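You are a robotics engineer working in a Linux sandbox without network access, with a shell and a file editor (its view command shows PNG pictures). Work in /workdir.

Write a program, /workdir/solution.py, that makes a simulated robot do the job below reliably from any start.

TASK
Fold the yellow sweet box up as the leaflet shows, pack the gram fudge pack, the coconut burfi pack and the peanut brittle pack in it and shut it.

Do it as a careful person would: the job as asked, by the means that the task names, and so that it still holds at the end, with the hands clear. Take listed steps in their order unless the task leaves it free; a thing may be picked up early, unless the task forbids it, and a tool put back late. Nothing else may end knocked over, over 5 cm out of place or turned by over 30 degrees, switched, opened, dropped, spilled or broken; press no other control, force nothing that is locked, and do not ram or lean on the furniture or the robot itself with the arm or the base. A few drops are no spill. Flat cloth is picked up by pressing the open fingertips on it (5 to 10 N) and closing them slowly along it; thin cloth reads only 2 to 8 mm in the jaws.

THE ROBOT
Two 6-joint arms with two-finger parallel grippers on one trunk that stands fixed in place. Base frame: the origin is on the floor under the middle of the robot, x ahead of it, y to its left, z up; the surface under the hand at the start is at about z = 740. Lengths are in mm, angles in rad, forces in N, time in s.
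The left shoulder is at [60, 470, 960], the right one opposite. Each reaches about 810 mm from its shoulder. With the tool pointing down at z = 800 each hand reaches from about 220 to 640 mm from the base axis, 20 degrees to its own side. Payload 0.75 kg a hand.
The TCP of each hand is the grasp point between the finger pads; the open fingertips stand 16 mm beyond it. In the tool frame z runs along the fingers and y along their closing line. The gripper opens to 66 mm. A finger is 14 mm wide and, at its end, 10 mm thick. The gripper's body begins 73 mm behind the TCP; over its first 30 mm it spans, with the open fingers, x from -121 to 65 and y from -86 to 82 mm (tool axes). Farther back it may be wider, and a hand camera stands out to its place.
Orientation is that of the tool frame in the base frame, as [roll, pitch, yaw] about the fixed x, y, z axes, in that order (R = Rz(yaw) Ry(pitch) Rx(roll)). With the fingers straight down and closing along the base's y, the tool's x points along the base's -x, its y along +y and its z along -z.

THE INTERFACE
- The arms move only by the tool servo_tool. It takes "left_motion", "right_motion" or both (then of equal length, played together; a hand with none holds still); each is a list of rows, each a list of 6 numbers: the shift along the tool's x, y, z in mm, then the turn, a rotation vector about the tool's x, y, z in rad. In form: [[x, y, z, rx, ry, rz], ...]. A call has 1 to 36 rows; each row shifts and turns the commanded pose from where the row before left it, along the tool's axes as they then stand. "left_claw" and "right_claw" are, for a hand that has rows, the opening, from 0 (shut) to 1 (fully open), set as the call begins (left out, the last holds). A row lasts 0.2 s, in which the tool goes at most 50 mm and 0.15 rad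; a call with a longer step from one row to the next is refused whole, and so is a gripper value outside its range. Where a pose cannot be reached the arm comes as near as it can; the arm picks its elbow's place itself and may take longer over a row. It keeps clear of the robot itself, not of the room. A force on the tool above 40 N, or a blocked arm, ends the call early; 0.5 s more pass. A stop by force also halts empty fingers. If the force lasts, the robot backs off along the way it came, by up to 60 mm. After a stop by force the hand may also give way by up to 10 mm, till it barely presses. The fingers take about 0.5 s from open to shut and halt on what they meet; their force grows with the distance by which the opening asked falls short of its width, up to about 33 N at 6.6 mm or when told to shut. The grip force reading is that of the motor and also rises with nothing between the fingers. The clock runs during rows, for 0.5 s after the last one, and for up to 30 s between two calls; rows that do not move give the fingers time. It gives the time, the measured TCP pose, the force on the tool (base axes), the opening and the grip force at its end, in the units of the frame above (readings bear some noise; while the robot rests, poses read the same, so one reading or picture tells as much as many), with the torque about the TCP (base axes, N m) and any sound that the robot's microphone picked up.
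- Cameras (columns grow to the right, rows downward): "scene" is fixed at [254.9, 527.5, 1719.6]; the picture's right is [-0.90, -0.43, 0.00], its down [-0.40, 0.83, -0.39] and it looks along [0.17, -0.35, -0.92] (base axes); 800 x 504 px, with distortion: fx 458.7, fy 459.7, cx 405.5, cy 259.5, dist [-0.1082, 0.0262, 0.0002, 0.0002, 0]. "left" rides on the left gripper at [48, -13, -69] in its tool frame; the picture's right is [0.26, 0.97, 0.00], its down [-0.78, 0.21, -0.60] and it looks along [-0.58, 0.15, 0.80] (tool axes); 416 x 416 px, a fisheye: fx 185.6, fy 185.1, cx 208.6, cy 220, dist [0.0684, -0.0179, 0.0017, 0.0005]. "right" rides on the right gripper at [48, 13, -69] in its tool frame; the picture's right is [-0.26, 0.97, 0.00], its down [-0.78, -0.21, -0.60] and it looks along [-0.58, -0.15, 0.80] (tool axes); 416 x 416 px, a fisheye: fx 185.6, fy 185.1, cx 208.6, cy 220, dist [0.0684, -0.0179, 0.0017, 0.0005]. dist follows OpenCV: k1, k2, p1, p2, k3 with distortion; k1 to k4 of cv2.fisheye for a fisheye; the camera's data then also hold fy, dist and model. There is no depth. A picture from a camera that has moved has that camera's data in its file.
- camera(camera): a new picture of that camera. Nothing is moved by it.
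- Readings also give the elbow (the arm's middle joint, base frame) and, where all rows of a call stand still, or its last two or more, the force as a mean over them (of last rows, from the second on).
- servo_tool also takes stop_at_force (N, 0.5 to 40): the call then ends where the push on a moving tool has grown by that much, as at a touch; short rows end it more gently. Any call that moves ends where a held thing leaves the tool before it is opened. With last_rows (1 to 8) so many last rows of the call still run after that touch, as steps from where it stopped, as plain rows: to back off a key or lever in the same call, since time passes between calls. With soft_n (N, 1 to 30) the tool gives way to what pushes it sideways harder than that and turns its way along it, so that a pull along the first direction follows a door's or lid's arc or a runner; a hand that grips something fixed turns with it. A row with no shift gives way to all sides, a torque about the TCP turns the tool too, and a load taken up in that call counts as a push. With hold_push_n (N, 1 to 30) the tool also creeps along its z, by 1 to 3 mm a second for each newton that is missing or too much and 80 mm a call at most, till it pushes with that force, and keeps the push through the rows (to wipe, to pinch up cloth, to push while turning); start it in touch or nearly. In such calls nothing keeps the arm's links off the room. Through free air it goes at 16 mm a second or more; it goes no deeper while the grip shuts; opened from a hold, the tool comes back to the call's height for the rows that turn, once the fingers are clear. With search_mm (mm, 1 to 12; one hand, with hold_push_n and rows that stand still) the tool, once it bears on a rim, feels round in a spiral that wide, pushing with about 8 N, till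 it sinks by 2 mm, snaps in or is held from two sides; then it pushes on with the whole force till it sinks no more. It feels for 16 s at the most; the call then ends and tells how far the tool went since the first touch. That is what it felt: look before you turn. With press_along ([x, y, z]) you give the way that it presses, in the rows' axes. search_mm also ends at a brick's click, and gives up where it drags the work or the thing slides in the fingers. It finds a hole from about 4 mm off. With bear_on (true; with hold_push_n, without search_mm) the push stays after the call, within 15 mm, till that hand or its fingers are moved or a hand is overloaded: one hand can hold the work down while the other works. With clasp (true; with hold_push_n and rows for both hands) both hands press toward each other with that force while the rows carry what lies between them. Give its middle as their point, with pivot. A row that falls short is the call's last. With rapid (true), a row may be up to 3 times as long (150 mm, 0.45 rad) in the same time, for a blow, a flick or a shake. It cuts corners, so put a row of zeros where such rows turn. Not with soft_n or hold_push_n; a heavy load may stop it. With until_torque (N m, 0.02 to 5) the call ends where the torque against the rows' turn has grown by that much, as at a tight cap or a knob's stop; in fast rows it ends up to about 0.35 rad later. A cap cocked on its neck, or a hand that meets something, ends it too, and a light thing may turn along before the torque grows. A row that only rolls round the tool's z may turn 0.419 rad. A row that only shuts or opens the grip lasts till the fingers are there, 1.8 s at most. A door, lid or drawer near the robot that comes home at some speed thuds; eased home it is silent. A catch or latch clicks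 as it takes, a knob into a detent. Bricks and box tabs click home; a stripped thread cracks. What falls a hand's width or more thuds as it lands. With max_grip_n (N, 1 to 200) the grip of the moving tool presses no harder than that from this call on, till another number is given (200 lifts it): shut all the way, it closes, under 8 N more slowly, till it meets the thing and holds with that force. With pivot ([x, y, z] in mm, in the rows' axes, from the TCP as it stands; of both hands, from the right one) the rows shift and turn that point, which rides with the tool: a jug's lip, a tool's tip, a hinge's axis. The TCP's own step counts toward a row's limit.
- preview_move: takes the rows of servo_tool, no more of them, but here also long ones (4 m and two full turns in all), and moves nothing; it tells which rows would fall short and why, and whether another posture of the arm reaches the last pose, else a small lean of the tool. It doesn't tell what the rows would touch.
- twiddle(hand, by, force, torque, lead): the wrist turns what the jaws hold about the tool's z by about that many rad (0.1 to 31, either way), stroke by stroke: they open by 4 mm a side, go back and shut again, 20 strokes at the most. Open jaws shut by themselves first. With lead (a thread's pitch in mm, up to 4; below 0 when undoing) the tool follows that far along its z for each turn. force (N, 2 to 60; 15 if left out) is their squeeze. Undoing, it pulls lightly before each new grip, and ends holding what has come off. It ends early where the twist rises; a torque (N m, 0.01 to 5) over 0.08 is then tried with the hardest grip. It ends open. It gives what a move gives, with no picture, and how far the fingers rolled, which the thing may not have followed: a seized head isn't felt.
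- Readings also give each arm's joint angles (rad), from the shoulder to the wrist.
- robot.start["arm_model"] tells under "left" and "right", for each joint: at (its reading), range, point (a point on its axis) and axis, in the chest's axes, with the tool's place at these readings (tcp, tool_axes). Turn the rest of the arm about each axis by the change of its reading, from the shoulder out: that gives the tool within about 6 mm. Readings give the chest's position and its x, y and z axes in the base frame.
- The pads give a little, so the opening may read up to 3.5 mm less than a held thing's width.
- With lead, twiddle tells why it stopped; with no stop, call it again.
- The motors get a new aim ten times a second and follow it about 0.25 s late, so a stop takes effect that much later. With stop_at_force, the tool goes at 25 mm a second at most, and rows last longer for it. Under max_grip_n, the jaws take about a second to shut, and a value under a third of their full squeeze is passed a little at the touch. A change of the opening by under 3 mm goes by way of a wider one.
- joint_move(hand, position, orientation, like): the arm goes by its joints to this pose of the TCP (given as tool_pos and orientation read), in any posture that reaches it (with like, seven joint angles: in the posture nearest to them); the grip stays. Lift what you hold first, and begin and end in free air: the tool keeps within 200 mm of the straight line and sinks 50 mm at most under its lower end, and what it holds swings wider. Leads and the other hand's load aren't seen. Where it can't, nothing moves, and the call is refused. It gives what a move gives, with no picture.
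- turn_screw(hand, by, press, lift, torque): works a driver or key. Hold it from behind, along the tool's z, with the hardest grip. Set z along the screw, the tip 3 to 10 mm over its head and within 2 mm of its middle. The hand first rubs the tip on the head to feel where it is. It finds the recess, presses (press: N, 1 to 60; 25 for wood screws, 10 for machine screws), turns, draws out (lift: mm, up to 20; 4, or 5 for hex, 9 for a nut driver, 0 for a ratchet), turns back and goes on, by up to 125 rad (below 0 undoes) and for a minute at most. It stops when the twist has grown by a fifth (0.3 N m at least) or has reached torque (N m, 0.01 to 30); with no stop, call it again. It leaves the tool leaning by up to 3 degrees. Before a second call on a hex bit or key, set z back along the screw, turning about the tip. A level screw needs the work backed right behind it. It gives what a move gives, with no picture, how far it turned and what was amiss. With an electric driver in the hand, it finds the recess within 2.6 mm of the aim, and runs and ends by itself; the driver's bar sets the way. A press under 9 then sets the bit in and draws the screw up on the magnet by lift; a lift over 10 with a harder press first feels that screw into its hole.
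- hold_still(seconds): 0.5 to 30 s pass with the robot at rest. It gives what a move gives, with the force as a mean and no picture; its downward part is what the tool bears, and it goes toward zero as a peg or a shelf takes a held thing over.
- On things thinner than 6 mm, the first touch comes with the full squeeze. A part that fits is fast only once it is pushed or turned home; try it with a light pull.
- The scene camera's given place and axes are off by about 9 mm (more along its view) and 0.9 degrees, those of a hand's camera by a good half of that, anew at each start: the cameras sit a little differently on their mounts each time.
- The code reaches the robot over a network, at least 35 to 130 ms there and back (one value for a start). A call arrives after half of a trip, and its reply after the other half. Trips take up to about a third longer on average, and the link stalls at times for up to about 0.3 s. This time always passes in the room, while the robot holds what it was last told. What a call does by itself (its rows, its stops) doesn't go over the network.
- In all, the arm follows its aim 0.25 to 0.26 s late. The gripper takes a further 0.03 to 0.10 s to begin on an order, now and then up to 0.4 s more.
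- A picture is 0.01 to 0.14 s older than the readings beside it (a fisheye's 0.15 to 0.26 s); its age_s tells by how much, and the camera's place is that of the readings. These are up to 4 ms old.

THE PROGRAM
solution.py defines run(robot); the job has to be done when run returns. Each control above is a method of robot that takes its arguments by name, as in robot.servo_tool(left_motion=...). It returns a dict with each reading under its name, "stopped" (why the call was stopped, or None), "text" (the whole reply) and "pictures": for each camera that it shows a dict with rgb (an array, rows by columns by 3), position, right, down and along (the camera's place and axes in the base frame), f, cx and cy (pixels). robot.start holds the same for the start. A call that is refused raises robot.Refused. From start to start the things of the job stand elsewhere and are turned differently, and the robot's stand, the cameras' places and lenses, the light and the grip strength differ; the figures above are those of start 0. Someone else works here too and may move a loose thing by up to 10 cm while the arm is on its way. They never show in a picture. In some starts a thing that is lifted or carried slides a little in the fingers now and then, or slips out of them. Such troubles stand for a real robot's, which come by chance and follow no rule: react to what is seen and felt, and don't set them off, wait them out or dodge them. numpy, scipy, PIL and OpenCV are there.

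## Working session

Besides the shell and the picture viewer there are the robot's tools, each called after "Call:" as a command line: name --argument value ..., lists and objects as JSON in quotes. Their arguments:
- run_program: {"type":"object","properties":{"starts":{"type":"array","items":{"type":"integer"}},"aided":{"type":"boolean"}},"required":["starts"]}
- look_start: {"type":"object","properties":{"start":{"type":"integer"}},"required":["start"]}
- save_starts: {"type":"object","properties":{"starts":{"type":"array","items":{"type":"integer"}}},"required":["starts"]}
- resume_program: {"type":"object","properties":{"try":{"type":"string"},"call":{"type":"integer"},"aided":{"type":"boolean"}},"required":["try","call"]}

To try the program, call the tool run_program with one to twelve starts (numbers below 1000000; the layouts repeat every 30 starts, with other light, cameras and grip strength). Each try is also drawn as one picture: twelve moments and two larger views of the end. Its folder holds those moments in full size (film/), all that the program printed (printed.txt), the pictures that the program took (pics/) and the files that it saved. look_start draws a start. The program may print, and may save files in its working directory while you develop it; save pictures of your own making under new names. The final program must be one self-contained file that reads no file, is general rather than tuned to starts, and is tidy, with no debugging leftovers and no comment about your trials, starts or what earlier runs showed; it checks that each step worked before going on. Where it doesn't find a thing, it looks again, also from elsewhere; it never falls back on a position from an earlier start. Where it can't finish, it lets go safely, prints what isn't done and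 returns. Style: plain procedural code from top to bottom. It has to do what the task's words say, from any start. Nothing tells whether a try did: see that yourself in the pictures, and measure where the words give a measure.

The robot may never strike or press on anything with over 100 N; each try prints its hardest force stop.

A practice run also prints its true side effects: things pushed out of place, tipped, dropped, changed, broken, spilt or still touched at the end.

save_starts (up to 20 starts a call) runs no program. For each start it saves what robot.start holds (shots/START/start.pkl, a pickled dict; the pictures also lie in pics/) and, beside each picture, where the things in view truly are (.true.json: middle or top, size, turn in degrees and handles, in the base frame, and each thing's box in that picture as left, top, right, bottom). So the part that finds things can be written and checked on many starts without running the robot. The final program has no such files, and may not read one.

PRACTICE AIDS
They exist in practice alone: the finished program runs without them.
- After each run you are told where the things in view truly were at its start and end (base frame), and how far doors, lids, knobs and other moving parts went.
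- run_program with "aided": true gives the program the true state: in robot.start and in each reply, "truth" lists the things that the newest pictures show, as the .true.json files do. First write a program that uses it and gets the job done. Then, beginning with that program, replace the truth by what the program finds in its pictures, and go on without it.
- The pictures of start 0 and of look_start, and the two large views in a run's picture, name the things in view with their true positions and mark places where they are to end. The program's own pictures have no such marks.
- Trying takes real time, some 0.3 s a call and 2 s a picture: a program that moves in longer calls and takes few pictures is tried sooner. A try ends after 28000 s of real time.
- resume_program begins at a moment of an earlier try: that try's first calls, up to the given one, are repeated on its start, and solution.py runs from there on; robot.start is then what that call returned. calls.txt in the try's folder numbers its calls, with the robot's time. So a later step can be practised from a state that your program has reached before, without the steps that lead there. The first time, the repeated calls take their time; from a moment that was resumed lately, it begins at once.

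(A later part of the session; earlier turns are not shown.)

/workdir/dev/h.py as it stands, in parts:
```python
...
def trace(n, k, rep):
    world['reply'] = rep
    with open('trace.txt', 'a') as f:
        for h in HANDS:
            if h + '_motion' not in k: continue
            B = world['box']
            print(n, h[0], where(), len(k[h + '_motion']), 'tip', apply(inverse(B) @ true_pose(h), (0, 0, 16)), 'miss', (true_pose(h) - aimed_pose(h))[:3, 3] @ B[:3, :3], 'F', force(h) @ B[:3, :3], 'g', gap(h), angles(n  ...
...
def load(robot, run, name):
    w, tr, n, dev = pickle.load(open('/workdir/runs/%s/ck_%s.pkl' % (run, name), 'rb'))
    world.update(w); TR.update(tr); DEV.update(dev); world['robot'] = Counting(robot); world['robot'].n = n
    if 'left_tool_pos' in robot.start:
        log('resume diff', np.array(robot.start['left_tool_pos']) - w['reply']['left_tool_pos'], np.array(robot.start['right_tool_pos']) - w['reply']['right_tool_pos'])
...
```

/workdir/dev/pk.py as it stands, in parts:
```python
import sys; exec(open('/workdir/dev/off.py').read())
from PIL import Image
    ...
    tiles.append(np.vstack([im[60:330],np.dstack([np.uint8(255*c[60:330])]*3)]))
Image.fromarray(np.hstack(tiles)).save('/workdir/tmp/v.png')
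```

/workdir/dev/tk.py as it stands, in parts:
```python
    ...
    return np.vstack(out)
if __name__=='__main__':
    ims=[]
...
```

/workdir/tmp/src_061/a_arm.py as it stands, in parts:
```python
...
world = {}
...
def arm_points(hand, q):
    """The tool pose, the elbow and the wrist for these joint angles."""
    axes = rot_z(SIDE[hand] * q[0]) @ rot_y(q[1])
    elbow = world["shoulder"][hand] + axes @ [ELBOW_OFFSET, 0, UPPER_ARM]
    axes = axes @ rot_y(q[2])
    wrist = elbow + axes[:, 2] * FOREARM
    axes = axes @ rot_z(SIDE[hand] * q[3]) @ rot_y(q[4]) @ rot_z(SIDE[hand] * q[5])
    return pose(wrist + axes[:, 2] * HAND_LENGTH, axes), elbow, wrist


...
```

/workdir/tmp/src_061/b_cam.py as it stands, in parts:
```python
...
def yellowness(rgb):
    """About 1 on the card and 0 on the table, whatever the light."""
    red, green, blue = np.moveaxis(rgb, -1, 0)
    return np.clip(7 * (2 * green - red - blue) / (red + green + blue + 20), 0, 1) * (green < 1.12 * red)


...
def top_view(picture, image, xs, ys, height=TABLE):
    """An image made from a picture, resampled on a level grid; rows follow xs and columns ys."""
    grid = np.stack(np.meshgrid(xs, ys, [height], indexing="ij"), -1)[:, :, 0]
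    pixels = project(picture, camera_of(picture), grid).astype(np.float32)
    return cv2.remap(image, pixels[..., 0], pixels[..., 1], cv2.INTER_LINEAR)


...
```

```bash
cd /workdir && for s in 0 3 8 16 18 21 25; do grep STOP runs/061_start$s/log.txt | sed -E "s/^ *STOP/$s/; s/the force on the tool passed its limit at/F/; s/fold_side>//" | cut -c1-130; done; ./tr 061_start3 496 520 175
```

```text
0 390 row 2 (left hand): the held thing left the tool;  roll_side
3 432 row 12 (left hand): F 40 N  raise_flap
3 507 row 4 (left hand): the held thing left the tool;  roll_side
3 513 row 2 (left hand): the held thing left the tool;  roll_side
3 562 row 2 (left hand): the held thing left the tool;  roll_side
3 610 row 2 (left hand): the held thing left the tool;  roll_side
3 613 row 2 (left hand): the held thing left the tool;  roll_side
3 848 row 2 (left hand): the held thing left the tool;  roll_side
3 851 row 2 (left hand): the held thing left the tool;  roll_side
8 341 row 11 (left hand): F 40 N  raise_flap
8 416 row 2 (left hand): the held thing left the tool;  roll_side
8 420 row 2 (left hand): the held thing left the tool;  roll_side
8 613 row 2 (left hand): the held thing left the tool;  roll_side
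8 615 row 2 (left hand): the held thing left the tool;  roll_side
8 617 row 2 (left hand): the held thing left the tool;  roll_side
16 499 row 2 (left hand): the held thing left the tool;  roll_side
16 546 row 2 (left hand): the held thing left the tool;  roll_side
16 794 row 2 (left hand): the held thing left the tool;  roll_side
18 424 row 2 (left hand): the held thing left the tool;  roll_side
18 620 row 2 (left hand): the held thing left the tool;  roll_side
18 710 row 4 (right hand): the held thing left the tool;  pack_box>bring_nearer>take
21 405 row 2 (left hand): the held thing left the tool;  roll_side
25 635 row 2 (left hand): the held thing left the tool;  roll_side
501 l swing 27 tip [-188.7 -55.5 134.3] miss [1.3 -0.6 -0.7] F [7.3 -6.5 4.3] g 65.7 lo=51 lt=37 li=30 lfe=93 lw=-6 rfe=-18 rbe=-33 | box [463, 321, 741] yaw -92 tilt 0
502 l roll_side 2 tip [-180. -51.9 92.2] miss [1.1 -0.4 0.5] F [4. -5.9 5.4] g 65.7 lo=51 lt=37 li=30 lfe=93 lbe=91 rfe=-18 rbe=-33 | box [463, 321, 741] yaw -92 tilt 0
503 l settle 1 tip [-180.1 -51. 91.1] miss [1. 0.6 -0.6] F [3.9 -5.9 5.1] g 65.7 lo=51 lt=37 li=30 lfe=93 lbe=91 rfe=-18 rbe=-33 | box [463, 321, 741] yaw -92 tilt 0
504 l settle 1 tip [-181.4 -51.3 90.8] miss [-0.3 0.3 -0.8] F [-4.4 6.7 -8.2] g 65.7 lo=51 lt=37 li=30 lfe=93 lbe=91 rfe=-18 rbe=-33 | box [463, 321, 741] yaw -92 tilt 0
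505 l roll_side 18 tip [-76.5 -30.9 83.] miss [-2.4 1. 0.5] F [-4.5 7.1 -7.2] g 66.1 f=91 lo=90 lt=38 li=30 lfe=93 lbe=91 lw=-6 rfe=-18 | box [463, 321, 742] yaw -92 tilt 0
506 l press 2 tip [-74. -31.3 83.5] miss [0.1 0.7 1.] F [-5.2 4.3 -5.7] g 66.2 f=91 lo=90 lt=38 li=30 lfe=93 lbe=91 lw=-6 rfe=-18 | box [463, 321, 744] yaw -92 tilt 2
507 l roll_side 4 tip [-83.4 -30.1 72.7] miss [-0.9 1.7 10.5] F [-0.7 -1.1 0.7] g 40.5 f=91 lo=90 lt=46 li=36 lfe=97 lbe=93 lw=-6 rfe=-18 | box [463, 321, 742] yaw -92 tilt 0
508 l recover 9 tip [-80.8 -29.9 62.6] miss [2.2 2.1 0.9] F [-3.6 2.2 5.5] g 41.4 f=91 lo=90 lt=56 li=43 lfe=95 lbe=92 lw=-6 rfe=-18 | box [463, 319, 741] yaw -92 tilt 0
508 r recover 9 tip [218.9 1.5 5.6] miss [7.3 0.6 -0.2] F [-10. 5.8 20.5] g 66.0 f=91 lo=90 lt=56 li=43 lfe=95 lbe=92 lw=-6 rfe=-18 | box [463, 319, 741] yaw -92 tilt 0
509 l roll_side 2 tip [-80.9 -29.4 59.3] miss [1.4 2.5 1.9] F [-4.2 7. 0.3] g 36.3 f=91 lo=90 lt=65 li=48 lfe=95 lbe=92 lw=-6 rfe=-18 | box [463, 319, 741] yaw -92 tilt 0
510 l roll_side 2 tip [-80.5 -29.1 55.9] miss [1.6 2.7 3.2] F [-4.5 5.9 0.2] g 34.5 f=91 lo=90 lt=73 li=50 lfe=94 lbe=92 lw=-6 rfe=-18 | box [463, 319, 741] yaw -92 tilt 0
511 l roll_side 2 tip [-81.2 -28.7 51.1] miss [1.8 3.2 3.6] F [-2.6 6.3 -5.1] g 30.3 f=91 lo=90 lt=80 li=56 lfe=94 lbe=92 lw=-6 rfe=-18 | box [463, 319, 741] yaw -92 tilt 0
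512 l roll_side 2 tip [-83.1 -29. 46.4] miss [1.7 2.8 3.9] F [-1.4 -2.1 -0.8] g 24.8 f=91 lo=90 lt=92 li=57 lfe=93 lbe=91 lw=-6 rfe=-18 | box [463, 319, 741] yaw -92 tilt 0
513 l roll_side 2 tip [-86. -27.7 44.8] miss [0.2 4.1 7.2] F [0.7 1.9 -0.7] g 21.2 f=91 lo=90 lt=99 li=57 lfe=93 lbe=91 lw=-6 rfe=-18 | box [464, 319, 742] yaw -92 tilt 0
514 l recover 6 tip [-85.8 -30.8 38.7] miss [1.7 1.1 1.3] F [-3. -6.5 4.7] g 19.1 f=91 b=86 lo=90 lt=100 li=63 lfe=90 lbe=90 rfe=-18 | box [463, 318, 741] yaw -92 tilt 0
514 r recover 6 tip [219.3 1.5 5.5] miss [7.5 0.5 -0.2] F [9.2 -3.4 21.3] g 66.0 f=91 b=86 lo=90 lt=100 li=63 lfe=90 lbe=90 rfe=-18 | box [463, 318, 741] yaw -92 tilt 0
515 l roll_side 2 tip [-86.8 -30.6 44.] miss [3.9 1.3 3.1] F [4.4 2.4 -7.2] g 17.5 f=91 b=86 lo=89 lt=97 li=67 lfe=90 lbe=90 rfe=-18 | box [463, 318, 745] yaw -92 tilt 1
516 l roll_side 7 tip [-88.2 -30.8 44.8] miss [5.9 1.1 2.9] F [10.3 9.6 -7.1] g 14.7 f=91 b=86 lo=89 lt=86 li=82 lfe=90 lbe=90 rfe=-18 | box [463, 318, 745] yaw -92 tilt 1
517 l set_grip 6 tip [-89.1 -31.4 44.8] miss [5.1 0.5 2.9] F [8.8 9.4 -5.2] g 14.2 f=91 b=86 lo=89 lt=84 li=85 lfe=90 lbe=90 rfe=-18 | box [463, 319, 746] yaw -92 tilt 0
518 l press 2 tip [-89.2 -31.6 44.9] miss [5. 0.4 3.] F [8.4 9.4 -5.1] g 14.1 f=91 b=86 lo=89 lt=83 li=86 lfe=90 lbe=90 rfe=-18 | box [463, 319, 746] yaw -92 tilt 0
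519 l set_grip 3 tip [-96.3 -31.8 44.7] miss [-2. 0.2 2.8] F [2. 5. -6.4] g 36.4 f=91 lo=89 lt=80 li=81 lfe=90 lbe=90 lw=-6 rfe=-18 | box [463, 319, 741] yaw -92 tilt 0
520 l roll_side 4 tip [-96.1 -64.7 137.] miss [-1.9 -0.2 0.7] F [-0.6 3.4 -7.3] g 36.3 f=91 lo=52 lt=56 li=48 lfe=89 lw=-6 rfe=-18 rbe=-33 | box [463, 319, 741] yaw -92 tilt 0
```

```bash
cd /workdir && cat > dev/rolls.py <<'E'
import re,sys
for run in sys.argv[1:]:
    lines=open(f'/workdir/runs/{run}/trace.txt').read().split('\n')
    log=open(f'/workdir/runs/{run}/log.txt').read()
    clicks=set(int(m) for m in re.findall(r"KEY (\d+) \[\('heard', 'click",log))
    cur=None; last=-9
    out=[]
    for l in lines:
        p=l.split()
        if len(p)<4 or p[1]!='l' or 'roll_side' not in p[2] or 'observe' in p[2]: continue
        n=int(p[0])
        if n>last+3: out.append([])
        last=n
        tip=[float(x) for x in re.search(r'tip \[(.*?)\]',l).group(1).split()]
        g=float(re.search(r' g ([\d.-]+)',l).group(1))
        s='l' if tip[0]<0 else 'r'
        def a(k):
            m=re.search(r' %s=(-?\d+)'%k,l); return int(m.group(1)) if m else 0
        z=re.search(r'box \[\d+, \d+, (\d+)\]',l); z=int(z.group(1))-741 if z else -1
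        out[-1].append((n,g,a(s+'o'),a(s+'t'),a(s+'i'),z,abs(tip[0]),tip[2],n in clicks,a('f'),a('b'),a(s+'fe'),a(s+'be')))
    for r in out:
        first=r[0]
        seq=[x for x in r if x[1]<38]
        print(run[-7:],first[0],'t/i %d/%d'%first[3:5],'f%d'%max(x[9] for x in r[:6]),' '.join('%.0f:%d/%d%s%s'%(x[1],x[3],x[4],'^%d'%x[5] if x[5]>0 else '','*' if x[8] else '') for x in seq[1:-2]),'=> %d'%r[-1][2])
E
python3 dev/rolls.py 061_start{0,3,8,16,18,21,25}
```

```text
_start0 378 t/i 38/31 f90 36:62/48 34:67/54^1 30:76/59 26:86/59 22:96/59 21:99/62 17:96/68^4 7:71/108^4 7:71/109^5 7:71/109^2 7:71/109 7:72/108 7:73/108 7:74/106 7:77/103 7:82/98 8:83/97* 7:83/97^1 => 90
_start0 575 t/i 42/34 f85 36:68/51^4 33:74/52^3 30:81/58^3 26:89/60^2 21:96/65^1 16:88/79^2 7:70/110^1 7:70/110^1 7:71/110 7:71/109 7:74/106 7:78/102 7:84/97* 7:84/97 => 90
_start3 501 t/i 37/30 f91 34:73/50 30:80/56 25:92/57 21:99/57^1 19:100/63 18:97/67^4 15:86/82^4 14:84/85^5 14:83/86^5 => 52
_start3 551 t/i 56/48 f91 33:66/55^1 33:69/57 28:76/65^1 27:80/66^1 23:87/71 21:87/73 16:88/80^2 12:80/92^3 13:79/92^3 13:79/93^3 => 52
_start3 601 t/i 54/53 f90 37:59/56^1 36:64/59 33:68/62^1 28:74/70^1 26:78/74^1 21:84/77^1 21:84/77^1 15:85/84^3 7:71/108^4 8:71/108^4 8:71/109^1 8:79/102 8:83/97* 8:83/97^1 => 90
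_start3 790 t/i 44/33 f86 36:69/49^3 34:75/52^2 23:89/62^2 28:89/56^1 18:100/62 17:98/66^1 16:96/69^2 16:95/70^2 16:95/70^2 => 0
_start3 839 t/i 56/39 f87 34:71/47^2 37:69/46^2 33:78/52 28:85/57^1 28:86/56 25:91/59 21:99/62 17:96/69^1 15:87/81^1 14:83/86^1 14:83/86^1 => 0
_start3 907 t/i 58/43 f86 35:68/56^3 34:73/56^3 31:78/61^2 29:82/65^2 19:89/74^1 15:87/81^2 8:70/109^2 8:70/109^2 8:71/109 8:73/107 8:81/99 8:83/97* 8:83/97^1 => 90
_start8 407 t/i 46/28 f89 36:73/43^1 34:83/47 30:90/51^1 27:99/51 23:99/59 20:100/60 17:98/66^2 7:72/108^3 7:72/108^3 7:72/108^1 7:72/108 7:72/108 7:73/107 8:75/105 9:87/94* 8:87/94^2 => 90
_start8 602 t/i 37/36 f85 33:62/57^1 30:68/64 30:70/63 24:75/68 24:83/68 20:86/70 15:72/95 15:75/95 7:70/110 7:70/110 7:70/110 7:70/110 7:73/108 7:76/104 8:84/97* 8:84/97^1 => 90
start16 489 t/i 37/31 f86 35:56/46^1 35:61/50^1 31:68/54 26:70/64^1 26:82/60 21:94/62 16:98/66^3 13:88/79^4 14:88/80^4 14:88/80^5 => 51
start16 538 t/i 52/44 f85 35:64/52^1 33:70/56^1 34:71/56^1 31:76/63 26:83/68 19:89/74 15:86/82^2 7:71/109^4 7:71/109^4 7:71/109^1 7:71/109 7:71/109 7:71/109 7:72/108 7:73/107 7:75/105 7:84/96* 7:84/96^1 => 90
start16 733 t/i 42/34 f86 33:72/54^2 31:77/57^2 26:86/60^1 21:98/61 17:98/66^2 15:89/79^2 14:86/82^2 14:86/82^2 => 0
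start16 781 t/i 54/45 f86 36:63/49^2 34:69/53^2 31:74/59^1 25:81/66^1 21:89/70 14:74/99 14:75/94^1 7:70/110^1 7:70/110^1 7:70/110 7:71/109 7:71/109 7:72/108 8:84/96* 8:84/96^1 => 0
start18 414 t/i 47/32 f91 34:69/43^1 37:73/43 29:81/52^1 26:86/53^1 26:95/56 21:99/65 15:86/83^3 7:71/109^4 7:71/109^4 8:71/109 8:72/108 8:72/108 8:72/108 8:75/105 8:76/104 8:78/102 9:84/96* 8:84/96^2 => 90
start18 607 t/i 37/40 f86 34:56/59^2 34:61/60^1 29:67/69^1 26:73/77 20:79/83 14:69/101 14:70/105 7:70/110 7:70/110^1 7:70/110 7:71/109 7:71/109 7:71/109 8:80/101 8:80/100 8:80/100 8:81/99 8:82/98 8:83/97* 8:83/97^1 => 90
start21 395 t/i 34/34 f90 37:57/53 34:63/59^1 34:63/58 31:77/62 27:85/64 19:96/67 18:95/70^2 7:72/109^3 7:72/109^3 7:72/109^1 7:72/109 7:72/108 7:72/108 7:72/108 7:73/107 8:84/96* 8:84/96^2 => 90
start25 366 t/i 38/31 f91 37:64/51 33:70/57 31:80/57 24:92/59 20:99/64 15:86/82 8:71/110^1 8:71/110^1 8:71/109^1 8:74/106^1 8:79/101 8:81/100 8:83/97* 8:83/97^1 => 90
start25 556 t/i 50/30 f87 36:72/41^2 32:81/47^2 29:88/51^1 27:95/51^1 21:100/60 18:98/65^2 17:95/70^2 16:92/74^2 16:91/76^2 => 0
start25 623 t/i 56/42 f87 34:74/51^3 34:79/52^2 32:85/56^2 25:90/63^1 21:97/65 14:76/96 14:78/93^1 8:70/110^1 8:70/110^1 8:70/110 8:75/105 8:83/97* 8:83/97 => 90
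```

```bash
cd /workdir && ./tr 061_start0 391 408 150 | grep " l "; ./tr 061_start3 426 456 165 | grep " l "; ./tr 061_start8 337 343 165 | grep " l "; ./tr 061_start0 325 345 165 | grep " l " | grep raise_fl
```

```text
391 l recover 6 tip [-88.5 -30.7 39.7] miss [-1. 1.2 2.2] F [-1.8 -6.9 5.1] g 20.8 f=90 b=88 lo=89 lt=99 li=62 lfe=90 lbe=90 rfe=-19 | box [474, 308, 
392 l roll_side 2 tip [-89.3 -30.7 44.6] miss [1.4 1.1 3.7] F [4.7 2.3 -2.7] g 17.1 f=90 b=88 lo=89 lt=96 li=68 lfe=90 lbe=90 rfe=-19 | box [474, 308,
393 l roll_side 7 tip [-94.1 -31.2 46.7] miss [0.1 0.7 4.8] F [5.7 6.4 0.] g 7.3 f=90 lo=90 lt=71 li=108 lfe=90 lbe=90 ro=-3 rfe=-19 | box [474, 308, 
394 l set_grip 6 tip [-94.5 -31.3 46.9] miss [-0.3 0.6 5.] F [6.3 5.5 -0.4] g 7.4 f=90 lo=90 lt=71 li=109 lfe=90 lbe=90 ro=-4 rfe=-19 | box [474, 308,
395 l press 4 tip [-95.4 -36.7 42.] miss [-1.1 -4.6 0.2] F [4.9 0.8 9.4] g 7.3 f=90 lo=90 lt=71 li=109 lfe=90 lbe=90 ro=-3 rfe=-19 | box [470, 309, 74
396 l roll_side 2 tip [-94.9 -36.7 41.9] miss [-0.7 -4.6 2.2] F [2.9 -13.4 19.3] g 7.4 f=90 lo=90 lt=71 li=109 lfe=90 lbe=90 rfe=-19 | box [470, 309, 
397 l press 3 tip [-94.8 -36.7 41.9] miss [-0.5 -4.6 2.2] F [1.1 -1.9 19.2] g 7.3 f=90 lo=90 lt=72 li=108 lfe=90 lbe=90 rfe=-19 | box [470, 309, 741] 
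398 l roll_side 1 tip [-94.8 -36.7 41.7] miss [-0.4 -4.6 4.] F [2.3 -4.8 25.6] g 7.4 f=90 lo=90 lt=73 li=108 lfe=90 lbe=90 rfe=-19 | box [470, 309, 74
399 l press 3 tip [-94.9 -36.8 41.5] miss [-0.6 -4.7 3.8] F [2.7 -0.2 23.1] g 7.4 f=90 lo=90 lt=74 li=106 lfe=90 lbe=90 rfe=-19 | box [470, 309, 741] 
400 l roll_side 1 tip [-95.1 -36.5 41.] miss [-0.8 -4.4 5.3] F [1.6 -1.8 27.1] g 7.1 f=90 lo=90 lt=77 li=103 lfe=90 lbe=90 rfe=-19 | box [470, 309, 74
401 l press 2 tip [-94.7 -36.9 40.7] miss [-0.5 -4.8 5.] F [5. 6.4 26.7] g 7.2 f=90 lo=90 lt=82 li=98 lfe=90 lbe=90 rfe=-19 | box [470, 309, 741] yaw 
402 l roll_side 2 tip [-94.7 -36.5 39.6] miss [-0.4 -4.3 7.9] F [3.8 -5.6 35.6] g 7.9 f=90 lo=90 lt=83 li=97 lfe=90 lbe=90 rfe=-19 | box [470, 309, 74
403 l press 7 tip [-95.2 -31.1 40.2] miss [-1. 0.6 8.4] F [2.4 -6.4 0.1] g 7.3 f=90 lo=90 lt=83 li=97 lfe=90 lbe=90 rfe=-19 | box [474, 309, 742] yaw 
404 l set_grip 3 tip [-96.4 -28.2 41.7] miss [-2.1 3.4 9.8] F [-0.5 -3.6 0.] g 36.3 f=90 lo=90 lt=83 li=96 lfe=90 lbe=90 rfe=-19 | box [474, 309, 741]
405 l roll_side 4 tip [-95.1 -63.8 130.] miss [-2.5 0.6 3.7] F [0.1 7.2 -4.1] g 36.3 f=90 lo=90 lt=83 li=96 lfe=90 rfe=-19 | box [474, 309, 741] yaw -
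427 l swing 36 tip [-254.9 -39.6 109.5] miss [12.5 0.5 5.5] F [4.3 -9.2 1.2] g 0.0 li=28 lfe=93 rfe=-18 rbe=-33 | box [465, 323, 741] yaw -93 tilt 0
428 l swing 2 tip [-264.9 -40.8 104.] miss [2. -0.8 -0.2] F [5.7 -8.8 0.9] g 0.0 li=28 lfe=93 rfe=-18 rbe=-33 | box [465, 323, 741] yaw -93 tilt 0
429 l raise_flap 4 tip [-265.6 -40. 23.7] miss [1.3 -0.1 1.5] F [0.1 -1.4 4.1] g 0.0 li=28 lfe=93 rfe=-18 rbe=-33 | box [465, 323, 741] yaw -93 tilt 0
430 l settle 1 tip [-264.3 -39.3 20.9] miss [2.7 0.7 -1.3] F [4.6 -7.4 4.3] g 0.0 li=28 lfe=93 rfe=-18 rbe=-33 | box [465, 323, 741] yaw -93 tilt 0
431 l settle 1 tip [-267.1 -39.7 21.] miss [-0. 0.3 -1.1] F [0.4 -0.3 -4.9] g 0.0 li=28 lfe=93 rfe=-18 rbe=-33 | box [465, 323, 741] yaw -93 tilt 0
432 l raise_flap 27 tip [-211. -36.6 25.3] miss [-111.4 3. -64.6] F [-1.6 -1.1 1.5] g 0.0 lt=6 li=48 lfe=93 lbe=90 rfe=-18 rbe=-33 | box [465, 322, 741] yaw -92 tilt
435 l raise_flap 13 tip [-205.8 -40.1 130.] miss [0.5 -0.2 -2.2] F [-0.1 0.5 -5.5] g 0.0 lo=29 li=29 lfe=93 lw=-6 rfe=-18 rbe=-33 | box [465, 321, 741] yaw -92 tilt 
445 l swing 36 tip [-252.6 -41.1 134.8] miss [6.2 -1. -0.4] F [5.1 -8.6 -0.8] g 0.1 lo=29 li=29 lw=-6 rfe=-18 rbe=-33 | box [464, 321, 741] yaw -92 tilt 0
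446 l swing 1 tip [-256.9 -40.7 133.8] miss [1.8 -0.7 -1.5] F [5.8 -8.3 0.] g 0.1 lo=29 li=29 lw=-6 rfe=-18 rbe=-33 | box [464, 321, 741] yaw -92 tilt 0
447 l raise_flap 4 tip [-259. -39.9 55.] miss [-0.3 0. 1.8] F [-0.3 1.9 4.4] g 0.1 lo=29 li=29 lfe=93 rfe=-18 rbe=-33 | box [464, 321, 741] yaw -92 tilt 0
448 l settle 1 tip [-257.7 -39.8 51.2] miss [1. 0.2 -2.1] F [4.8 -8.1 1.8] g 0.1 lo=29 li=29 lfe=93 rfe=-18 rbe=-33 | box [464, 321, 741] yaw -92 tilt 0
449 l settle 1 tip [-257.3 -39.5 53.1] miss [1.3 0.6 -0.3] F [-1.3 0.2 -6.2] g 0.1 lo=29 li=29 lfe=93 rfe=-18 rbe=-33 | box [464, 321, 741] yaw -92 tilt 0
450 l settle 1 tip [-260.2 -39. 53.5] miss [-1.5 0.9 0.3] F [-4.8 8.8 -4.] g 0.1 lo=29 li=29 lfe=93 rfe=-18 rbe=-33 | box [464, 321, 741] yaw -92 tilt 0
451 l raise_flap 27 tip [-101.7 -39.4 89.6] miss [-2.5 0.4 -0.5] F [-3.2 9.7 -3.1] g 0.1 f=80 lo=86 li=32 lfe=93 lbe=90 lw=-6 rfe=-18 | box [464, 321, 741] yaw -92 t
453 l raise_flap 9 tip [-206. -40. 129.3] miss [0.5 -0. -2.8] F [-0.5 0.6 -6.] g 0.1 lo=47 li=30 lfe=93 lw=-6 rfe=-18 rbe=-33 | box [464, 321, 741] yaw -92 tilt 0
337 l swing 4 tip [-264.1 -41.4 103.8] miss [2.8 -1.4 -0.4] F [3.4 -7.7 1.1] g 0.0 li=25 lfe=92 rfe=-12 rbe=-29 | box [460, 245, 741] yaw -89 tilt 0
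338 l raise_flap 4 tip [-263.5 -41.2 23.] miss [3.3 -1.2 0.8] F [-1.7 1. 3.9] g 0.0 li=25 lfe=92 rfe=-12 rbe=-29 | box [460, 245, 741] yaw -89 tilt 0
339 l settle 1 tip [-265.2 -39.6 21.1] miss [1.9 0.3 -1.] F [0.8 -1.8 3.6] g 0.0 li=25 lfe=92 rfe=-12 rbe=-29 | box [460, 245, 741] yaw -89 tilt 0
340 l settle 1 tip [-267.2 -39.5 21.4] miss [-0.1 0.6 -0.7] F [4.3 -7.7 2.7] g 0.0 li=25 lfe=92 rfe=-12 rbe=-29 | box [460, 245, 741] yaw -89 tilt 0
341 l raise_flap 27 tip [-208.1 -31.1 26.2] miss [-108.8 8.4 -63.8] F [-0.2 2.7 -0.1] g 0.1 lt=7 li=49 lfe=92 lbe=90 rfe=-12 rbe=-29 | box [461, 244, 741] yaw -89 ti
326 l raise_flap 4 tip [-263.5 -40.2 21.2] miss [3.5 -0.3 -1.] F [-1.8 1.3 3.3] g 0.1 li=27 lfe=81 rfe=-19 rbe=-34 | box [473, 308, 741] yaw -96 tilt 0
330 l raise_flap 27 tip [-102.4 -36.6 92.2] miss [-3.1 3.3 2.2] F [-3. 10. -3.3] g 0.1 f=84 lo=86 lt=3 li=31 lfe=89 lbe=92 ro=3 rfe=-19 | box [474, 307, 750] yaw -96
332 l raise_flap 9 tip [-209.4 -38.5 132.4] miss [-3. 1.5 0.3] F [0.8 1. -6.1] g 0.1 lo=47 li=30 lfe=81 rfe=-19 rbe=-34 | box [474, 308, 741] yaw -96 tilt 0
```

```bash
cd /workdir && grep -E "lift_front|hold_box|of_front|overfold_front" runs/061_start16/log.txt | cut -c1-150 | head -8; ./tr 061_start16 236 312 150 | grep -E " (lift_edge|press|set_down) " | grep " l " | sed -E 's/ (lfe|lbe|lw|rfe|rbe|b)=-?[0-9]+//g'; echo; ./tr 061_start0 238 250 150 | grep -E " (lift_edge|press|set_down) " | grep " l "| sed -E 's/ (lfe|lbe|lw|rfe|rbe|b)=-?[0-9]+//g'
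```

```text
04 c142 t209 hold_box (337 296 -87)  A 0.99 ERR 1 2 -0
08 c239 t377 hold_box (431 299 -88) b=88 lid=-5 lbe=-33 rbe=-33 A 0.99 ERR 1 2 -1
09 c260 t412 lift_front_wall (430 298 -88) b=88 lid=-5 lbe=-33 rbe=-33 A 0.99 ERR 0 1 -1
10 c279 t446 lift_front_wall (430 298 -89) b=88 lid=-5 lbe=-33 rbe=-33 A 0.99 ERR 0 1 0
11 c299 t480 lift_front_wall (430 297 -89) b=88 lid=-5 lbe=-33 rbe=-33 A 0.99 ERR 1 1 0
12 c318 t514 lift_front_wall (444 297 -92) f=14 b=88 lid=-4 lbe=-33 rbe=-33 A 0.99 ERR 0 1 0
13 c332 t550 overfold_front_wall (451 297 -93) f=90 b=88 lid=-5 lfe=-12 lbe=-33 rfe=-14 rbe=-33 A 0.98 ERR 1 1 -0
15 c380 t612 hold_box (454 296 -88) f=90 b=86 lid=-5 lfe=-13 lbe=-32 rfe=-14 rbe=-34 A 0.98 ERR 0 1 -1
241 l set_down 3 tip [88.2 -150.3 6.6] miss [2.2 -1.1 0.3] F [-1.7 0. 3.7] g 0.0 lid=-5 | box [429, 298, 741] yaw -88 tilt 0
245 l set_down 2 tip [85.4 -150.5 -0.] miss [-0.6 -1.2 -0.3] F [-4.5 -3.1 4.9] g 0.0 lid=-5 | box [429, 298, 741] yaw -88 tilt 0
246 l press 2 tip [85.6 -150.4 -0.8] miss [-0.4 -1.1 -1.1] F [2.2 1. 3.5] g 0.0 lid=-5 | box [429, 298, 741] yaw -88 tilt 0
247 l press 2 tip [84. -146. -1.] miss [-2. 3.1 -1.3] F [1.3 -5. 5.8] g 0.0 lid=-5 | box [429, 298, 741] yaw -88 tilt 0
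248 l lift_edge 5 tip [83.8 -145.7 -1.1] miss [-2.1 -4.6 -0.4] F [-6.4 -21.9 15.3] g 0.0 lid=-5 | box [429, 298, 741] yaw -88 tilt 0
249 l lift_edge 25 tip [79.2 -106. 55.] miss [-6.8 9.7 1.2] F [-1.3 -1.5 -7.] g 0.0 lid=-5 | box [429, 298, 741] yaw -88 tilt 0
262 l set_down 3 tip [91.2 -151.3 5.6] miss [5.1 -2.2 -0.7] F [2. -0.2 2.7] g 0.0 lid=-5 | box [429, 297, 741] yaw -88 tilt 0
264 l set_down 2 tip [84. -149.9 -1.6] miss [-1.9 -0.7 -1.9] F [-2.4 -2.2 3.8] g 0.0 | box [429, 297, 741] yaw -88 tilt 0
265 l press 2 tip [84.3 -149.6 -2.3] miss [-1.7 -0.4 -2.6] F [2.9 1.1 3.2] g 0.0 | box [429, 297, 741] yaw -88 tilt 0
266 l press 2 tip [80.6 -145.2 -2.4] miss [-5.3 3.9 -2.7] F [-3. -9.3 -1.] g 0.0 | box [429, 297, 741] yaw -88 tilt 0
267 l lift_edge 5 tip [80.6 -144.9 -2.5] miss [-5.2 -3.7 -1.9] F [-10.8 -21.9 13.7] g 0.0 | box [429, 297, 741] yaw -88 tilt 0
268 l lift_edge 25 tip [79.5 -105.2 55.1] miss [-6.4 10.4 1.3] F [0.7 -1.8 -6.8] g 0.0 lid=-5 | box [429, 297, 741] yaw -89 tilt 0
281 l set_down 3 tip [91.4 -149.7 7.2] miss [5.3 -0.6 0.9] F [0.3 1.5 3.8] g 0.1 lid=-5 | box [429, 297, 741] yaw -89 tilt 0
284 l set_down 2 tip [83.9 -149.5 -1.] miss [-2.1 -0.3 -1.3] F [1. 0.4 4.7] g 0.1 | box [429, 297, 741] yaw -89 tilt 0
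285 l press 2 tip [81.9 -150.2 -2.5] miss [-4. -0.9 -2.8] F [1.7 1.7 3.2] g 0.1 | box [429, 297, 741] yaw -89 tilt 0
286 l press 2 tip [78.1 -144.8 -2.6] miss [-7.8 4.3 -2.9] F [-2.2 -8.4 3.] g 0.1 | box [429, 297, 741] yaw -89 tilt 0
287 l lift_edge 5 tip [78. -144.5 -2.6] miss [-7.8 -3.2 -1.9] F [-11.1 -23.4 15.5] g 0.1 | box [429, 297, 741] yaw -89 tilt 0
288 l lift_edge 25 tip [77.6 -106.3 53.9] miss [-8.3 9.3 0.1] F [0.7 -2.1 -8.] g 0.1 lid=-5 | box [429, 297, 741] yaw -89 tilt 0
301 l set_down 3 tip [90.9 -151.6 5.3] miss [4.9 -2.5 -1.] F [0.9 -0.5 3.7] g 0.3 lid=-5 | box [429, 297, 741] yaw -89 tilt 0
303 l set_down 2 tip [85.3 -150.8 -0.6] miss [-0.6 -1.5 -0.9] F [-1.7 -0.1 3.9] g 0.3 | box [429, 297, 741] yaw -89 tilt 0
304 l press 2 tip [85.6 -150.3 -1.7] miss [-0.3 -1.1 -2.] F [2.8 1.7 3.4] g 0.3 | box [429, 297, 741] yaw -89 tilt 0
305 l press 2 tip [81.8 -144.8 -1.8] miss [-4.2 4.3 -2.1] F [-3.8 -10.7 -0.1] g 0.3 | box [429, 297, 741] yaw -89 tilt 0
306 l lift_edge 5 tip [81.6 -144.5 -1.8] miss [-4.1 -3.3 -1.1] F [-8.7 -23.3 12.7] g 0.3 | box [429, 297, 741] yaw -89 tilt 0
307 l lift_edge 25 tip [80.8 -105.1 56.5] miss [-5.2 10.5 2.7] F [0.4 -1.6 -7.8] g 0.3 f=13 lid=-5 | box [443, 297, 741] yaw -92 tilt 0

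238 l set_down 3 tip [86.4 -148.5 4.9] miss [0.5 0.7 -1.4] F [1.4 0.9 3.7] g 0.0 lid=-4 | box [438, 311, 741] yaw -88 tilt 0
241 l set_down 2 tip [84.7 -149.7 0.6] miss [-1.3 -0.5 0.3] F [-1.4 0.2 9.7] g 0.0 | box [438, 311, 741] yaw -88 tilt 0
242 l press 2 tip [84.7 -149.7 0.6] miss [-1.3 -0.5 0.3] F [0.2 0.8 14.1] g 0.0 | box [437, 311, 741] yaw -88 tilt 0
243 l press 2 tip [80.9 -142.1 0.7] miss [-5.1 6.8 0.4] F [-6.6 -9. 1.9] g 0.0 | box [438, 311, 741] yaw -88 tilt 0
244 l lift_edge 5 tip [80.4 -140.3 0.6] miss [-5.4 0.7 1.3] F [-7.4 -16.4 11.7] g 0.0 | box [439, 310, 741] yaw -88 tilt 0
245 l lift_edge 25 tip [80. -106.2 56.5] miss [-6. 9.5 2.8] F [-0.7 -1.2 -7.5] g 0.0 f=12 lid=-4 | box [451, 311, 741] yaw -91 tilt 0
```

```bash
cd /workdir && cat dev/off.py | head -60; ls shots | tr '\n' ' '; python3 - <<'E'
import json,glob
j=json.load(open(glob.glob('/workdir/shots/16/pics/*scene*.true.json')[0]))
print(type(j)); 
items=j if isinstance(j,list) else j.get('things',j)
for t in items:
    if 'box' not in t['name']: print({k:t[k] for k in t if k in('name','centre','size','yaw','top')})
E
```

```text
"""offline helpers: exec the sources with a nominal robot"""
import glob, pickle, numpy as np
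src=''.join(open(f).read() for f in sorted(glob.glob('/workdir/src/[a-y]_*.py')))
exec(src)
np.set_printoptions(precision=2, suppress=True, linewidth=200)
w,tr,n=pickle.load(open('/workdir/runs/010_start0/ck_cal.pkl','rb')); world.update(w)
world['fold']={k:0.0 for k in PANELS}
def grid(x,y,z): return np.array(np.meshgrid(x,y,z)).reshape(3,-1).T
def body(hand, g=66):
    sy=-13 if hand=='left' else 13
    pts={'rail':grid([-20,20],np.linspace(-86,86,9),[-103,-73]),'fish':grid([40,65],[sy-20,sy,sy+20],[-105,-70]),'d405':grid([-121,-90,-60],[-25,0,25],[-130,-100,-75]),
         'motor':grid([-30,30],[-35,35],[-230,-200,-160,-120])}
    return pts
def clear(hand,p):
    """lowest height over table / platform of hand parts"""
    out={}
    for k,v in body(hand).items():
        P=apply(p,v); h=P[:,2]-np.where(P[:,0]<190,833,740); out[k]=int(h.min())
    return out
def show(hand, poses, tag=''):
    for p in poses:
        q=joints_for(hand,p); print(tag,'q',q,'tcp',p[:3,3].round(),'room %.2f'%room_in_joints(hand,[p]),clear(hand,p))
world.setdefault('spot',{h:np.zeros(3) for h in HANDS}); world.setdefault('pinned',{})
0 1 10 11 12 13 14 15 16 17 18 19 2 20 21 22 23 24 25 26 27 28 29 3 4 5 6 7 8 9 <class 'dict'>
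{'name': 'gram fudge pack', 'centre': [582.0, -118.0, 753.0], 'size': [95.0, 42.0, 18.0], 'yaw': 118.0}
{'name': 'coconut burfi pack', 'centre': [514.0, -151.0, 753.0], 'size': [95.0, 42.0, 18.0], 'yaw': 113.0}
{'name': 'peanut brittle pack', 'centre': [447.0, -184.0, 753.0], 'size': [95.0, 42.0, 18.0], 'yaw': 117.0}
{'name': 'small steel tray', 'centre': [514.0, -151.0, 744.0], 'size': [140.0, 240.0, 8.0], 'yaw': 116.0}
```

```bash
cd /workdir && cat > dev/topv.py <<'E'
import sys,pickle
exec(open('/workdir/dev/off.py').read())
def load_cal(run):
    c=pickle.load(open(f'/workdir/runs/{run}/cal.pkl','rb'))
    w=pickle.load(open(f'/workdir/runs/{run}/ck_01.pkl','rb'))[0]
    world.update({k:w[k] for k in ('offset','mount','shoulder','place','leaflet','basket') if k in w})
    pics=[]
    for p in c['pics']:
        rgb=cv2.GaussianBlur(p['rgb'].astype(np.float32),(0,0),0.7)
        pics.append(dict(p,smooth=rgb,bright=rgb.max(-1),yellow=yellowness(rgb)))
    return pics
if __name__=='__main__':
    out=[]
    for run in sys.argv[1:]:
        pics=load_cal(run)
        xs,ys=np.arange(700,80,-2.0),np.arange(700,-100,-2.0)
        V=np.array([top_view(p,p['smooth'],xs,ys) for p in pics]); V[V.max(-1)<45]=np.nan
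        v=np.nan_to_num(np.nanmedian(V,0)).astype(np.uint8).copy()
        for x in range(100,700,100):
            r=int((700-x)/2); cv2.line(v,(0,r),(14,r),(255,0,0),1); cv2.putText(v,str(x),(16,r+4),0,0.4,(255,0,0))
        out.append(v)
    cv2.imwrite('/workdir/tmp/v.png',np.hstack(out)[...,::-1])
E
python3 dev/topv.py 061_start16 061_start18 061_start10 2>/dev/null
```

```text
(no output)
```

View /workdir/tmp/v.png

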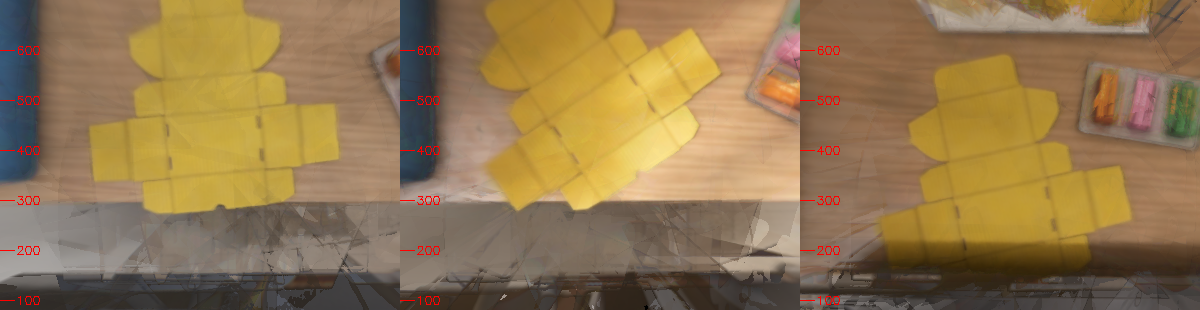

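```bash
cd /workdir; for s in 25 16 18; do grep -E "pack[0-9]|pack_box" runs/061_start$s/log.txt | cut -c1-110 | tail -n +4; echo; done; ./tr 061_start25 700 730 120 | grep -E "take|swing|bring|settle|set_grip" | cut -c1-105
```

```text
  pack04 c712 take gram (550 -9 94) ERR 1 -7 0 z 753 tilt 0
  pack05 c731 take gram (476 140 5) ERR 17 2 0 z 749 tilt 0
34 c755 t1504 pack_box (392 343 -65) f=88 b=90 lid=-4 lw=91 rw=92 A 0.92 ERR 2 1 0 lt=89/96 li=90/84 lfe=103/9
  pack06 c755 pack_box gram (359 379 26) ERR 1 -0 2 z 751 tilt 0
  pack07 c759 take coconut (475 8 97) ERR -1 -1 -1 z 753 tilt 0
  pack08 c777 take coconut (320 140 153) ERR -2 0 -1 z 749 tilt 0
35 c799 t1581 pack_box (391 340 -65) f=89 b=89 lid=-3 lw=92 rw=91 A 0.86 ERR 1 1 -1 lt=89/96 li=90/84 lfe=102/
  pack09 c799 pack_box coconut (412 291 29) ERR 2 -1 2 z 751 tilt 0
  pack10 c803 take peanut (403 -1 98) ERR -1 -0 0 z 753 tilt 0
36 c828 t1642 pack_box (391 340 -65) f=89 b=89 lid=-3 lw=92 rw=91 A 0.83 ERR 1 1 -1 lt=89/96 li=90/84 lfe=102/
  pack11 c828 pack_box peanut (385 337 25) ERR -1 -1 -1 z 751 tilt 0

  pack04 c869 take gram (584 -118 120) ERR -1 -0 1 z 753 tilt 0
  pack05 c888 take gram (317 48 61) ERR -2 1 -1 z 749 tilt 0
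40 c911 t1747 pack_box (400 344 -66) f=87 b=91 lw=93 rw=97 A 0.94 ERR 2 1 -0 lfe=81/90
  pack06 c911 pack_box gram (378 389 23) ERR -1 0 -1 z 751 tilt 0
  pack07 c915 take coconut (516 -151 113) ERR -1 0 -0 z 753 tilt 0
  pack08 c933 take coconut (319 40 62) ERR -1 1 -1 z 749 tilt 0
41 c949 t1810 pack_box (400 344 -66) f=87 b=92 lid=-4 lw=94 rw=98 A 0.94 ERR 2 2 -0 lfe=81/90
  pack09 c949 pack_box coconut None 
  pack10 c957 find_packs coconut (364 -12 59) ERR -0 2 -0 z 749 tilt 0
  pack11 c961 take coconut (363 -13 59) ERR -1 1 -0 z 749 tilt 0
42 c985 t1870 pack_box (401 341 -66) f=87 b=91 lw=92 rw=98 A 0.89 ERR 2 2 0 lfe=81/90 rt=87/93
  pack12 c985 pack_box coconut (424 291 24) ERR 2 -0 -0 z 751 tilt 0
  pack13 c989 take peanut (449 -184 117) ERR -1 0 -0 z 753 tilt 0
  pack14 c1009 take peanut (320 40 63) ERR -2 1 -1 z 749 tilt 0
43 c1033 t1948 pack_box (401 341 -66) f=87 b=91 lw=93 rw=98 A 0.86 ERR 2 2 0 lfe=81/90 rt=87/93
  pack15 c1033 pack_box peanut (400 338 24) ERR 3 1 -0 z 751 tilt 0

  pack04 c704 take gram (515 -68 66) ERR -1 0 -2 z 753 tilt 0
  STOP 710 row 4 (right hand): the held thing left the tool;  pack_box>bring_nearer>take
32 c719 t1450 pack_box (401 341 -65) f=88 b=90 lid=-4 lw=92 rw=94 A 0.97 ERR 2 2 -1 lt=90/96 li=96/84 lfe=101/
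  pack05 c719 pack_box gram None 
  pack06 c727 find_packs gram (519 -62 67) ERR 1 2 1 z 753 tilt 0
  pack07 c731 take gram (519 -63 64) ERR 1 1 -1 z 753 tilt 0
  pack08 c749 take gram (357 76 63) ERR -0 3 1 z 749 tilt 0
33 c773 t1538 pack_box (399 342 -66) f=88 b=91 lid=-4 lw=93 rw=94 A 0.92 ERR 1 2 -1 lt=90/96 li=96/84
  pack09 c773 pack_box gram (372 386 24) ERR -1 1 0 z 751 tilt 0
  pack10 c777 take coconut (582 -103 61) ERR -2 -4 -2 z 753 tilt 0
  pack11 c797 take coconut (360 82 62) ERR -2 0 0 z 749 tilt 0
34 c823 t1622 pack_box (399 341 -66) f=88 b=91 lid=-4 lw=94 rw=93 A 0.86 ERR 1 2 -1 lt=90/95 li=96/84
  pack12 c823 pack_box coconut (416 293 26) ERR -0 1 1 z 751 tilt 0
  pack13 c827 take peanut (650 -133 66) ERR -3 -3 -1 z 753 tilt 0
  pack14 c846 take peanut (360 83 86) ERR -1 3 -1 z 749 tilt 0
35 c869 t1703 pack_box (400 341 -66) f=88 b=91 lid=-5 lw=93 rw=93 A 0.82 ERR 2 2 -1 lt=90/95 li=96/84 rfe=95/9
  pack15 c869 pack_box peanut (393 339 24) ERR 1 0 -0 z 751 tilt 0

709 l swing 25 tip [146. -130.2 201.5] miss [-4. -0.2 -2.5] F [-11.6 -2.2 -3.4] g 66.0 f=87 lid=-4 lw=91 
710 l swing 14 tip [296.5 20.6 81.9] miss [-1.1 -0.1 2.4] F [-11.5 -9. 2.7] g 59.9 f=87 b=89 lid=-4 ro=90
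713 l take 3 tip [336.2 2. 41.1] miss [-2. 0.6 2.4] F [-13.8 -8.7 4.2] g 59.9 f=87 b=89 lid=-4 ro=90 rt=9
714 l settle 1 tip [339.1 2.8 39.2] miss [1. 1.3 0.5] F [-14.9 -8.1 3.5] g 59.9 f=87 b=89 lid=-4 ro=90 rt
715 l settle 1 tip [338.6 1.3 37.2] miss [0.5 -0.1 -1.5] F [15.4 10.6 -5.4] g 59.9 f=87 b=89 lid=-4 ro=90
716 l settle 1 tip [337.3 1.5 37.6] miss [-0.8 0.2 -1.1] F [10.6 5.7 -5.1] g 59.9 f=87 b=89 lid=-4 ro=90 
717 l take 5 tip [360.5 -6.7 15.5] miss [0.5 0.4 2.8] F [-17.5 -10.8 4.3] g 59.9 f=87 b=89 lid=-4 ro=90 r
718 l set_grip 3 tip [361.1 -7.4 15.7] miss [1. -0.2 2.9] F [-16.4 -10.4 5.6] g 41.3 f=87 b=89 lid=-4 ro=
719 l take 4 tip [358.8 -8.1 67.6] miss [-1. -0.8 -5.] F [10.2 6.2 -7.1] g 41.3 f=87 b=89 lid=-4 ro=90 rt
720 l swing 30 tip [197.6 -48.1 69.3] miss [-0.4 1.5 -0.5] F [11.4 2.1 -6.4] g 41.3 f=87 b=89 lid=-4 ro=9
721 l bring_nearer 2 tip [197.3 -48.8 25.6] miss [-0.7 0.7 0.9] F [-9.2 -2.5 3.6] g 41.3 f=87 b=89 lid=-4
722 l settle 1 tip [197.7 -48. 24.7] miss [-0.3 1.5 -0.1] F [-9.2 -2.3 4.] g 41.3 f=87 b=89 lid=-4 lfe=90
723 l settle 1 tip [198.6 -49.2 23.7] miss [0.5 0.4 -1.] F [1.3 0.2 -7.3] g 41.3 f=87 b=89 lid=-4 lfe=90 
724 l bring_nearer 3 tip [200.7 -47.9 15.7] miss [2.4 1.7 5.9] F [-9.7 -3.7 10.8] g 41.3 f=87 b=89 lid=-4
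725 l set_grip 3 tip [199.7 -48. 11.1] miss [1.5 1.6 1.3] F [-5. -0.4 4.9] g 60.3 f=87 b=89 lid=-4 lfe=90
726 l bring_nearer 4 tip [179.1 -105.4 76.4] miss [1.1 1. -0.2] F [10. 1.3 -7.] g 60.3 f=87 b=89 lid=-4 l
727 l swing 19 tip [148.8 -129. 202.9] miss [-1.2 0.8 -1.1] F [-0.5 -0.8 -6.4] g 66.2 f=87 lid=-4 lw=91 r
728 l swing 1 tip [149.1 -129.1 203.6] miss [-0.9 0.7 -0.4] F [0.4 -1.1 -6.6] g 66.2 f=87 lid=-4 lw=91 ro
729 l swing 22 tip [194. -58.5 95.4] miss [-0.6 0.7 0.4] F [-11.9 -6.2 1.1] g 60.1 f=87 b=89 lid=-4 ro=90
```

```bash
cd /workdir && cat dev/pk.py; for s in 0 3 8; do grep -E "pack[0-9]" runs/061_start$s/log.txt | cut -c1-90 | tail -n +4 | awk '{printf "%s %s E %s %s %s z%s t%s; ", $3,$4,$9,$10,$11,$13,$15}'; echo; done
```

```text
import sys; exec(open('/workdir/dev/off.py').read())
from PIL import Image
tiles=[]
for a in sys.argv[1:]:
    r,k=a.split(':'); o=pickle.load(open('/workdir/runs/%s/pk_%s.pkl'%(r,k),'rb')); world.update(o['cal'])
    p=o['pics'][0]; rgb=cv2.GaussianBlur(p['rgb'].astype(np.float32),(0,0),0.7); p.update(smooth=rgb,bright=rgb.max(-1),yellow=yellowness(rgb))
    im=np.ascontiguousarray(p['rgb']); c=pack_colour(p,o['name']); f=find_pack([p],o['name'],o['near'])
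    t=o['truth']; T=o['bias']@flat_pose(*t['centre'][:2],t['yaw'],t['centre'][2]); print(a,(f-T)[:2,3])
    for P,col in ((f,(255,0,0)),(T,(0,255,0))):
        for q in project(p,camera_of(p),apply(P,CORNERS*PACK)): cv2.circle(im,tuple(int(v) for v in q),1,col,-1)
    tiles.append(np.vstack([im[60:330],np.dstack([np.uint8(255*c[60:330])]*3)]))
Image.fromarray(np.hstack(tiles)).save('/workdir/tmp/v.png')
take gram E -2 -0 -0 z753 t0; take gram E -1 1 -1 z749 t0; pack_box gram E -1 -1 1 z751 t0; take coconut E -2 -1 -0 z753 t0; take coconut E -0 1 0 z749 t0; pack_box coconut E -2 -2 2 z751 t0; take peanut E -1 1 -0 z753 t0; take peanut E -0 1 -0 z749 t0; pack_box peanut E 0 -1 -0 z751 t0; 
take gram E 2 1 1 z753 t0; take gram E 4 0 0 z749 t0; pack_box gram E -2 -0 1 z751 t0; take coconut E 2 1 0 z753 t0; take coconut E 3 -1 0 z749 t0; pack_box coconut E -0 1 0 z751 t0; take peanut E 5 0 0 z753 t0; take peanut E 4 -3 -0 z749 t0; pack_box peanut E 2 1 1 z751 t0; 
take gram E -3 0 0 z753 t0; take gram E -1 1 -0 z749 t0; pack_box gram E -2 -1 0 z751 t0; take coconut E -3 1 -0 z753 t0; take coconut E -1 1 -0 z749 t0; pack_box coconut E 1 -1 -0 z751 t0; take peanut E -3 0 -0 z753 t0; take peanut E -2 0 -0 z749 t0; pack_box peanut E 0 -1 1 z751 t0; 
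```

```bash
cd /workdir && python3 dev/pk.py 061_start25:05 061_start25:04 061_start3:13 061_start25:06 2>&1 | tail -5
```

```text
Traceback (most recent call last):
  File "/workdir/dev/pk.py", line 5, in <module>
    r,k=a.split(':'); o=pickle.load(open('/workdir/runs/%s/pk_%s.pkl'%(r,k),'rb')); world.update(o['cal'])
                                    ~~~~^^^^^^^^^^^^^^^^^^^^^^^^^^^^^^^^^^^^^^^^^
FileNotFoundError: [Errno 2] No such file or directory: '/workdir/runs/061_start3/pk_13.pkl'
```

View /workdir/tmp/v.png

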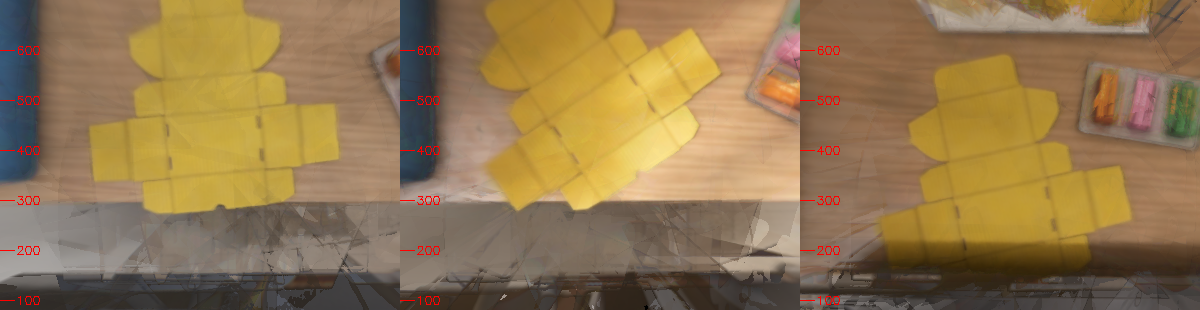

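```bash
cd /workdir && python3 dev/pk.py 061_start25:05 061_start25:04 061_start3:10 061_start25:06 2>&1 | tail -5
```

```text
061_start25:05 [17.06  2.09]
061_start25:04 [ 0.74 -6.74]
061_start3:10 [4.94 0.22]
061_start25:06 [0.83 0.63]
```

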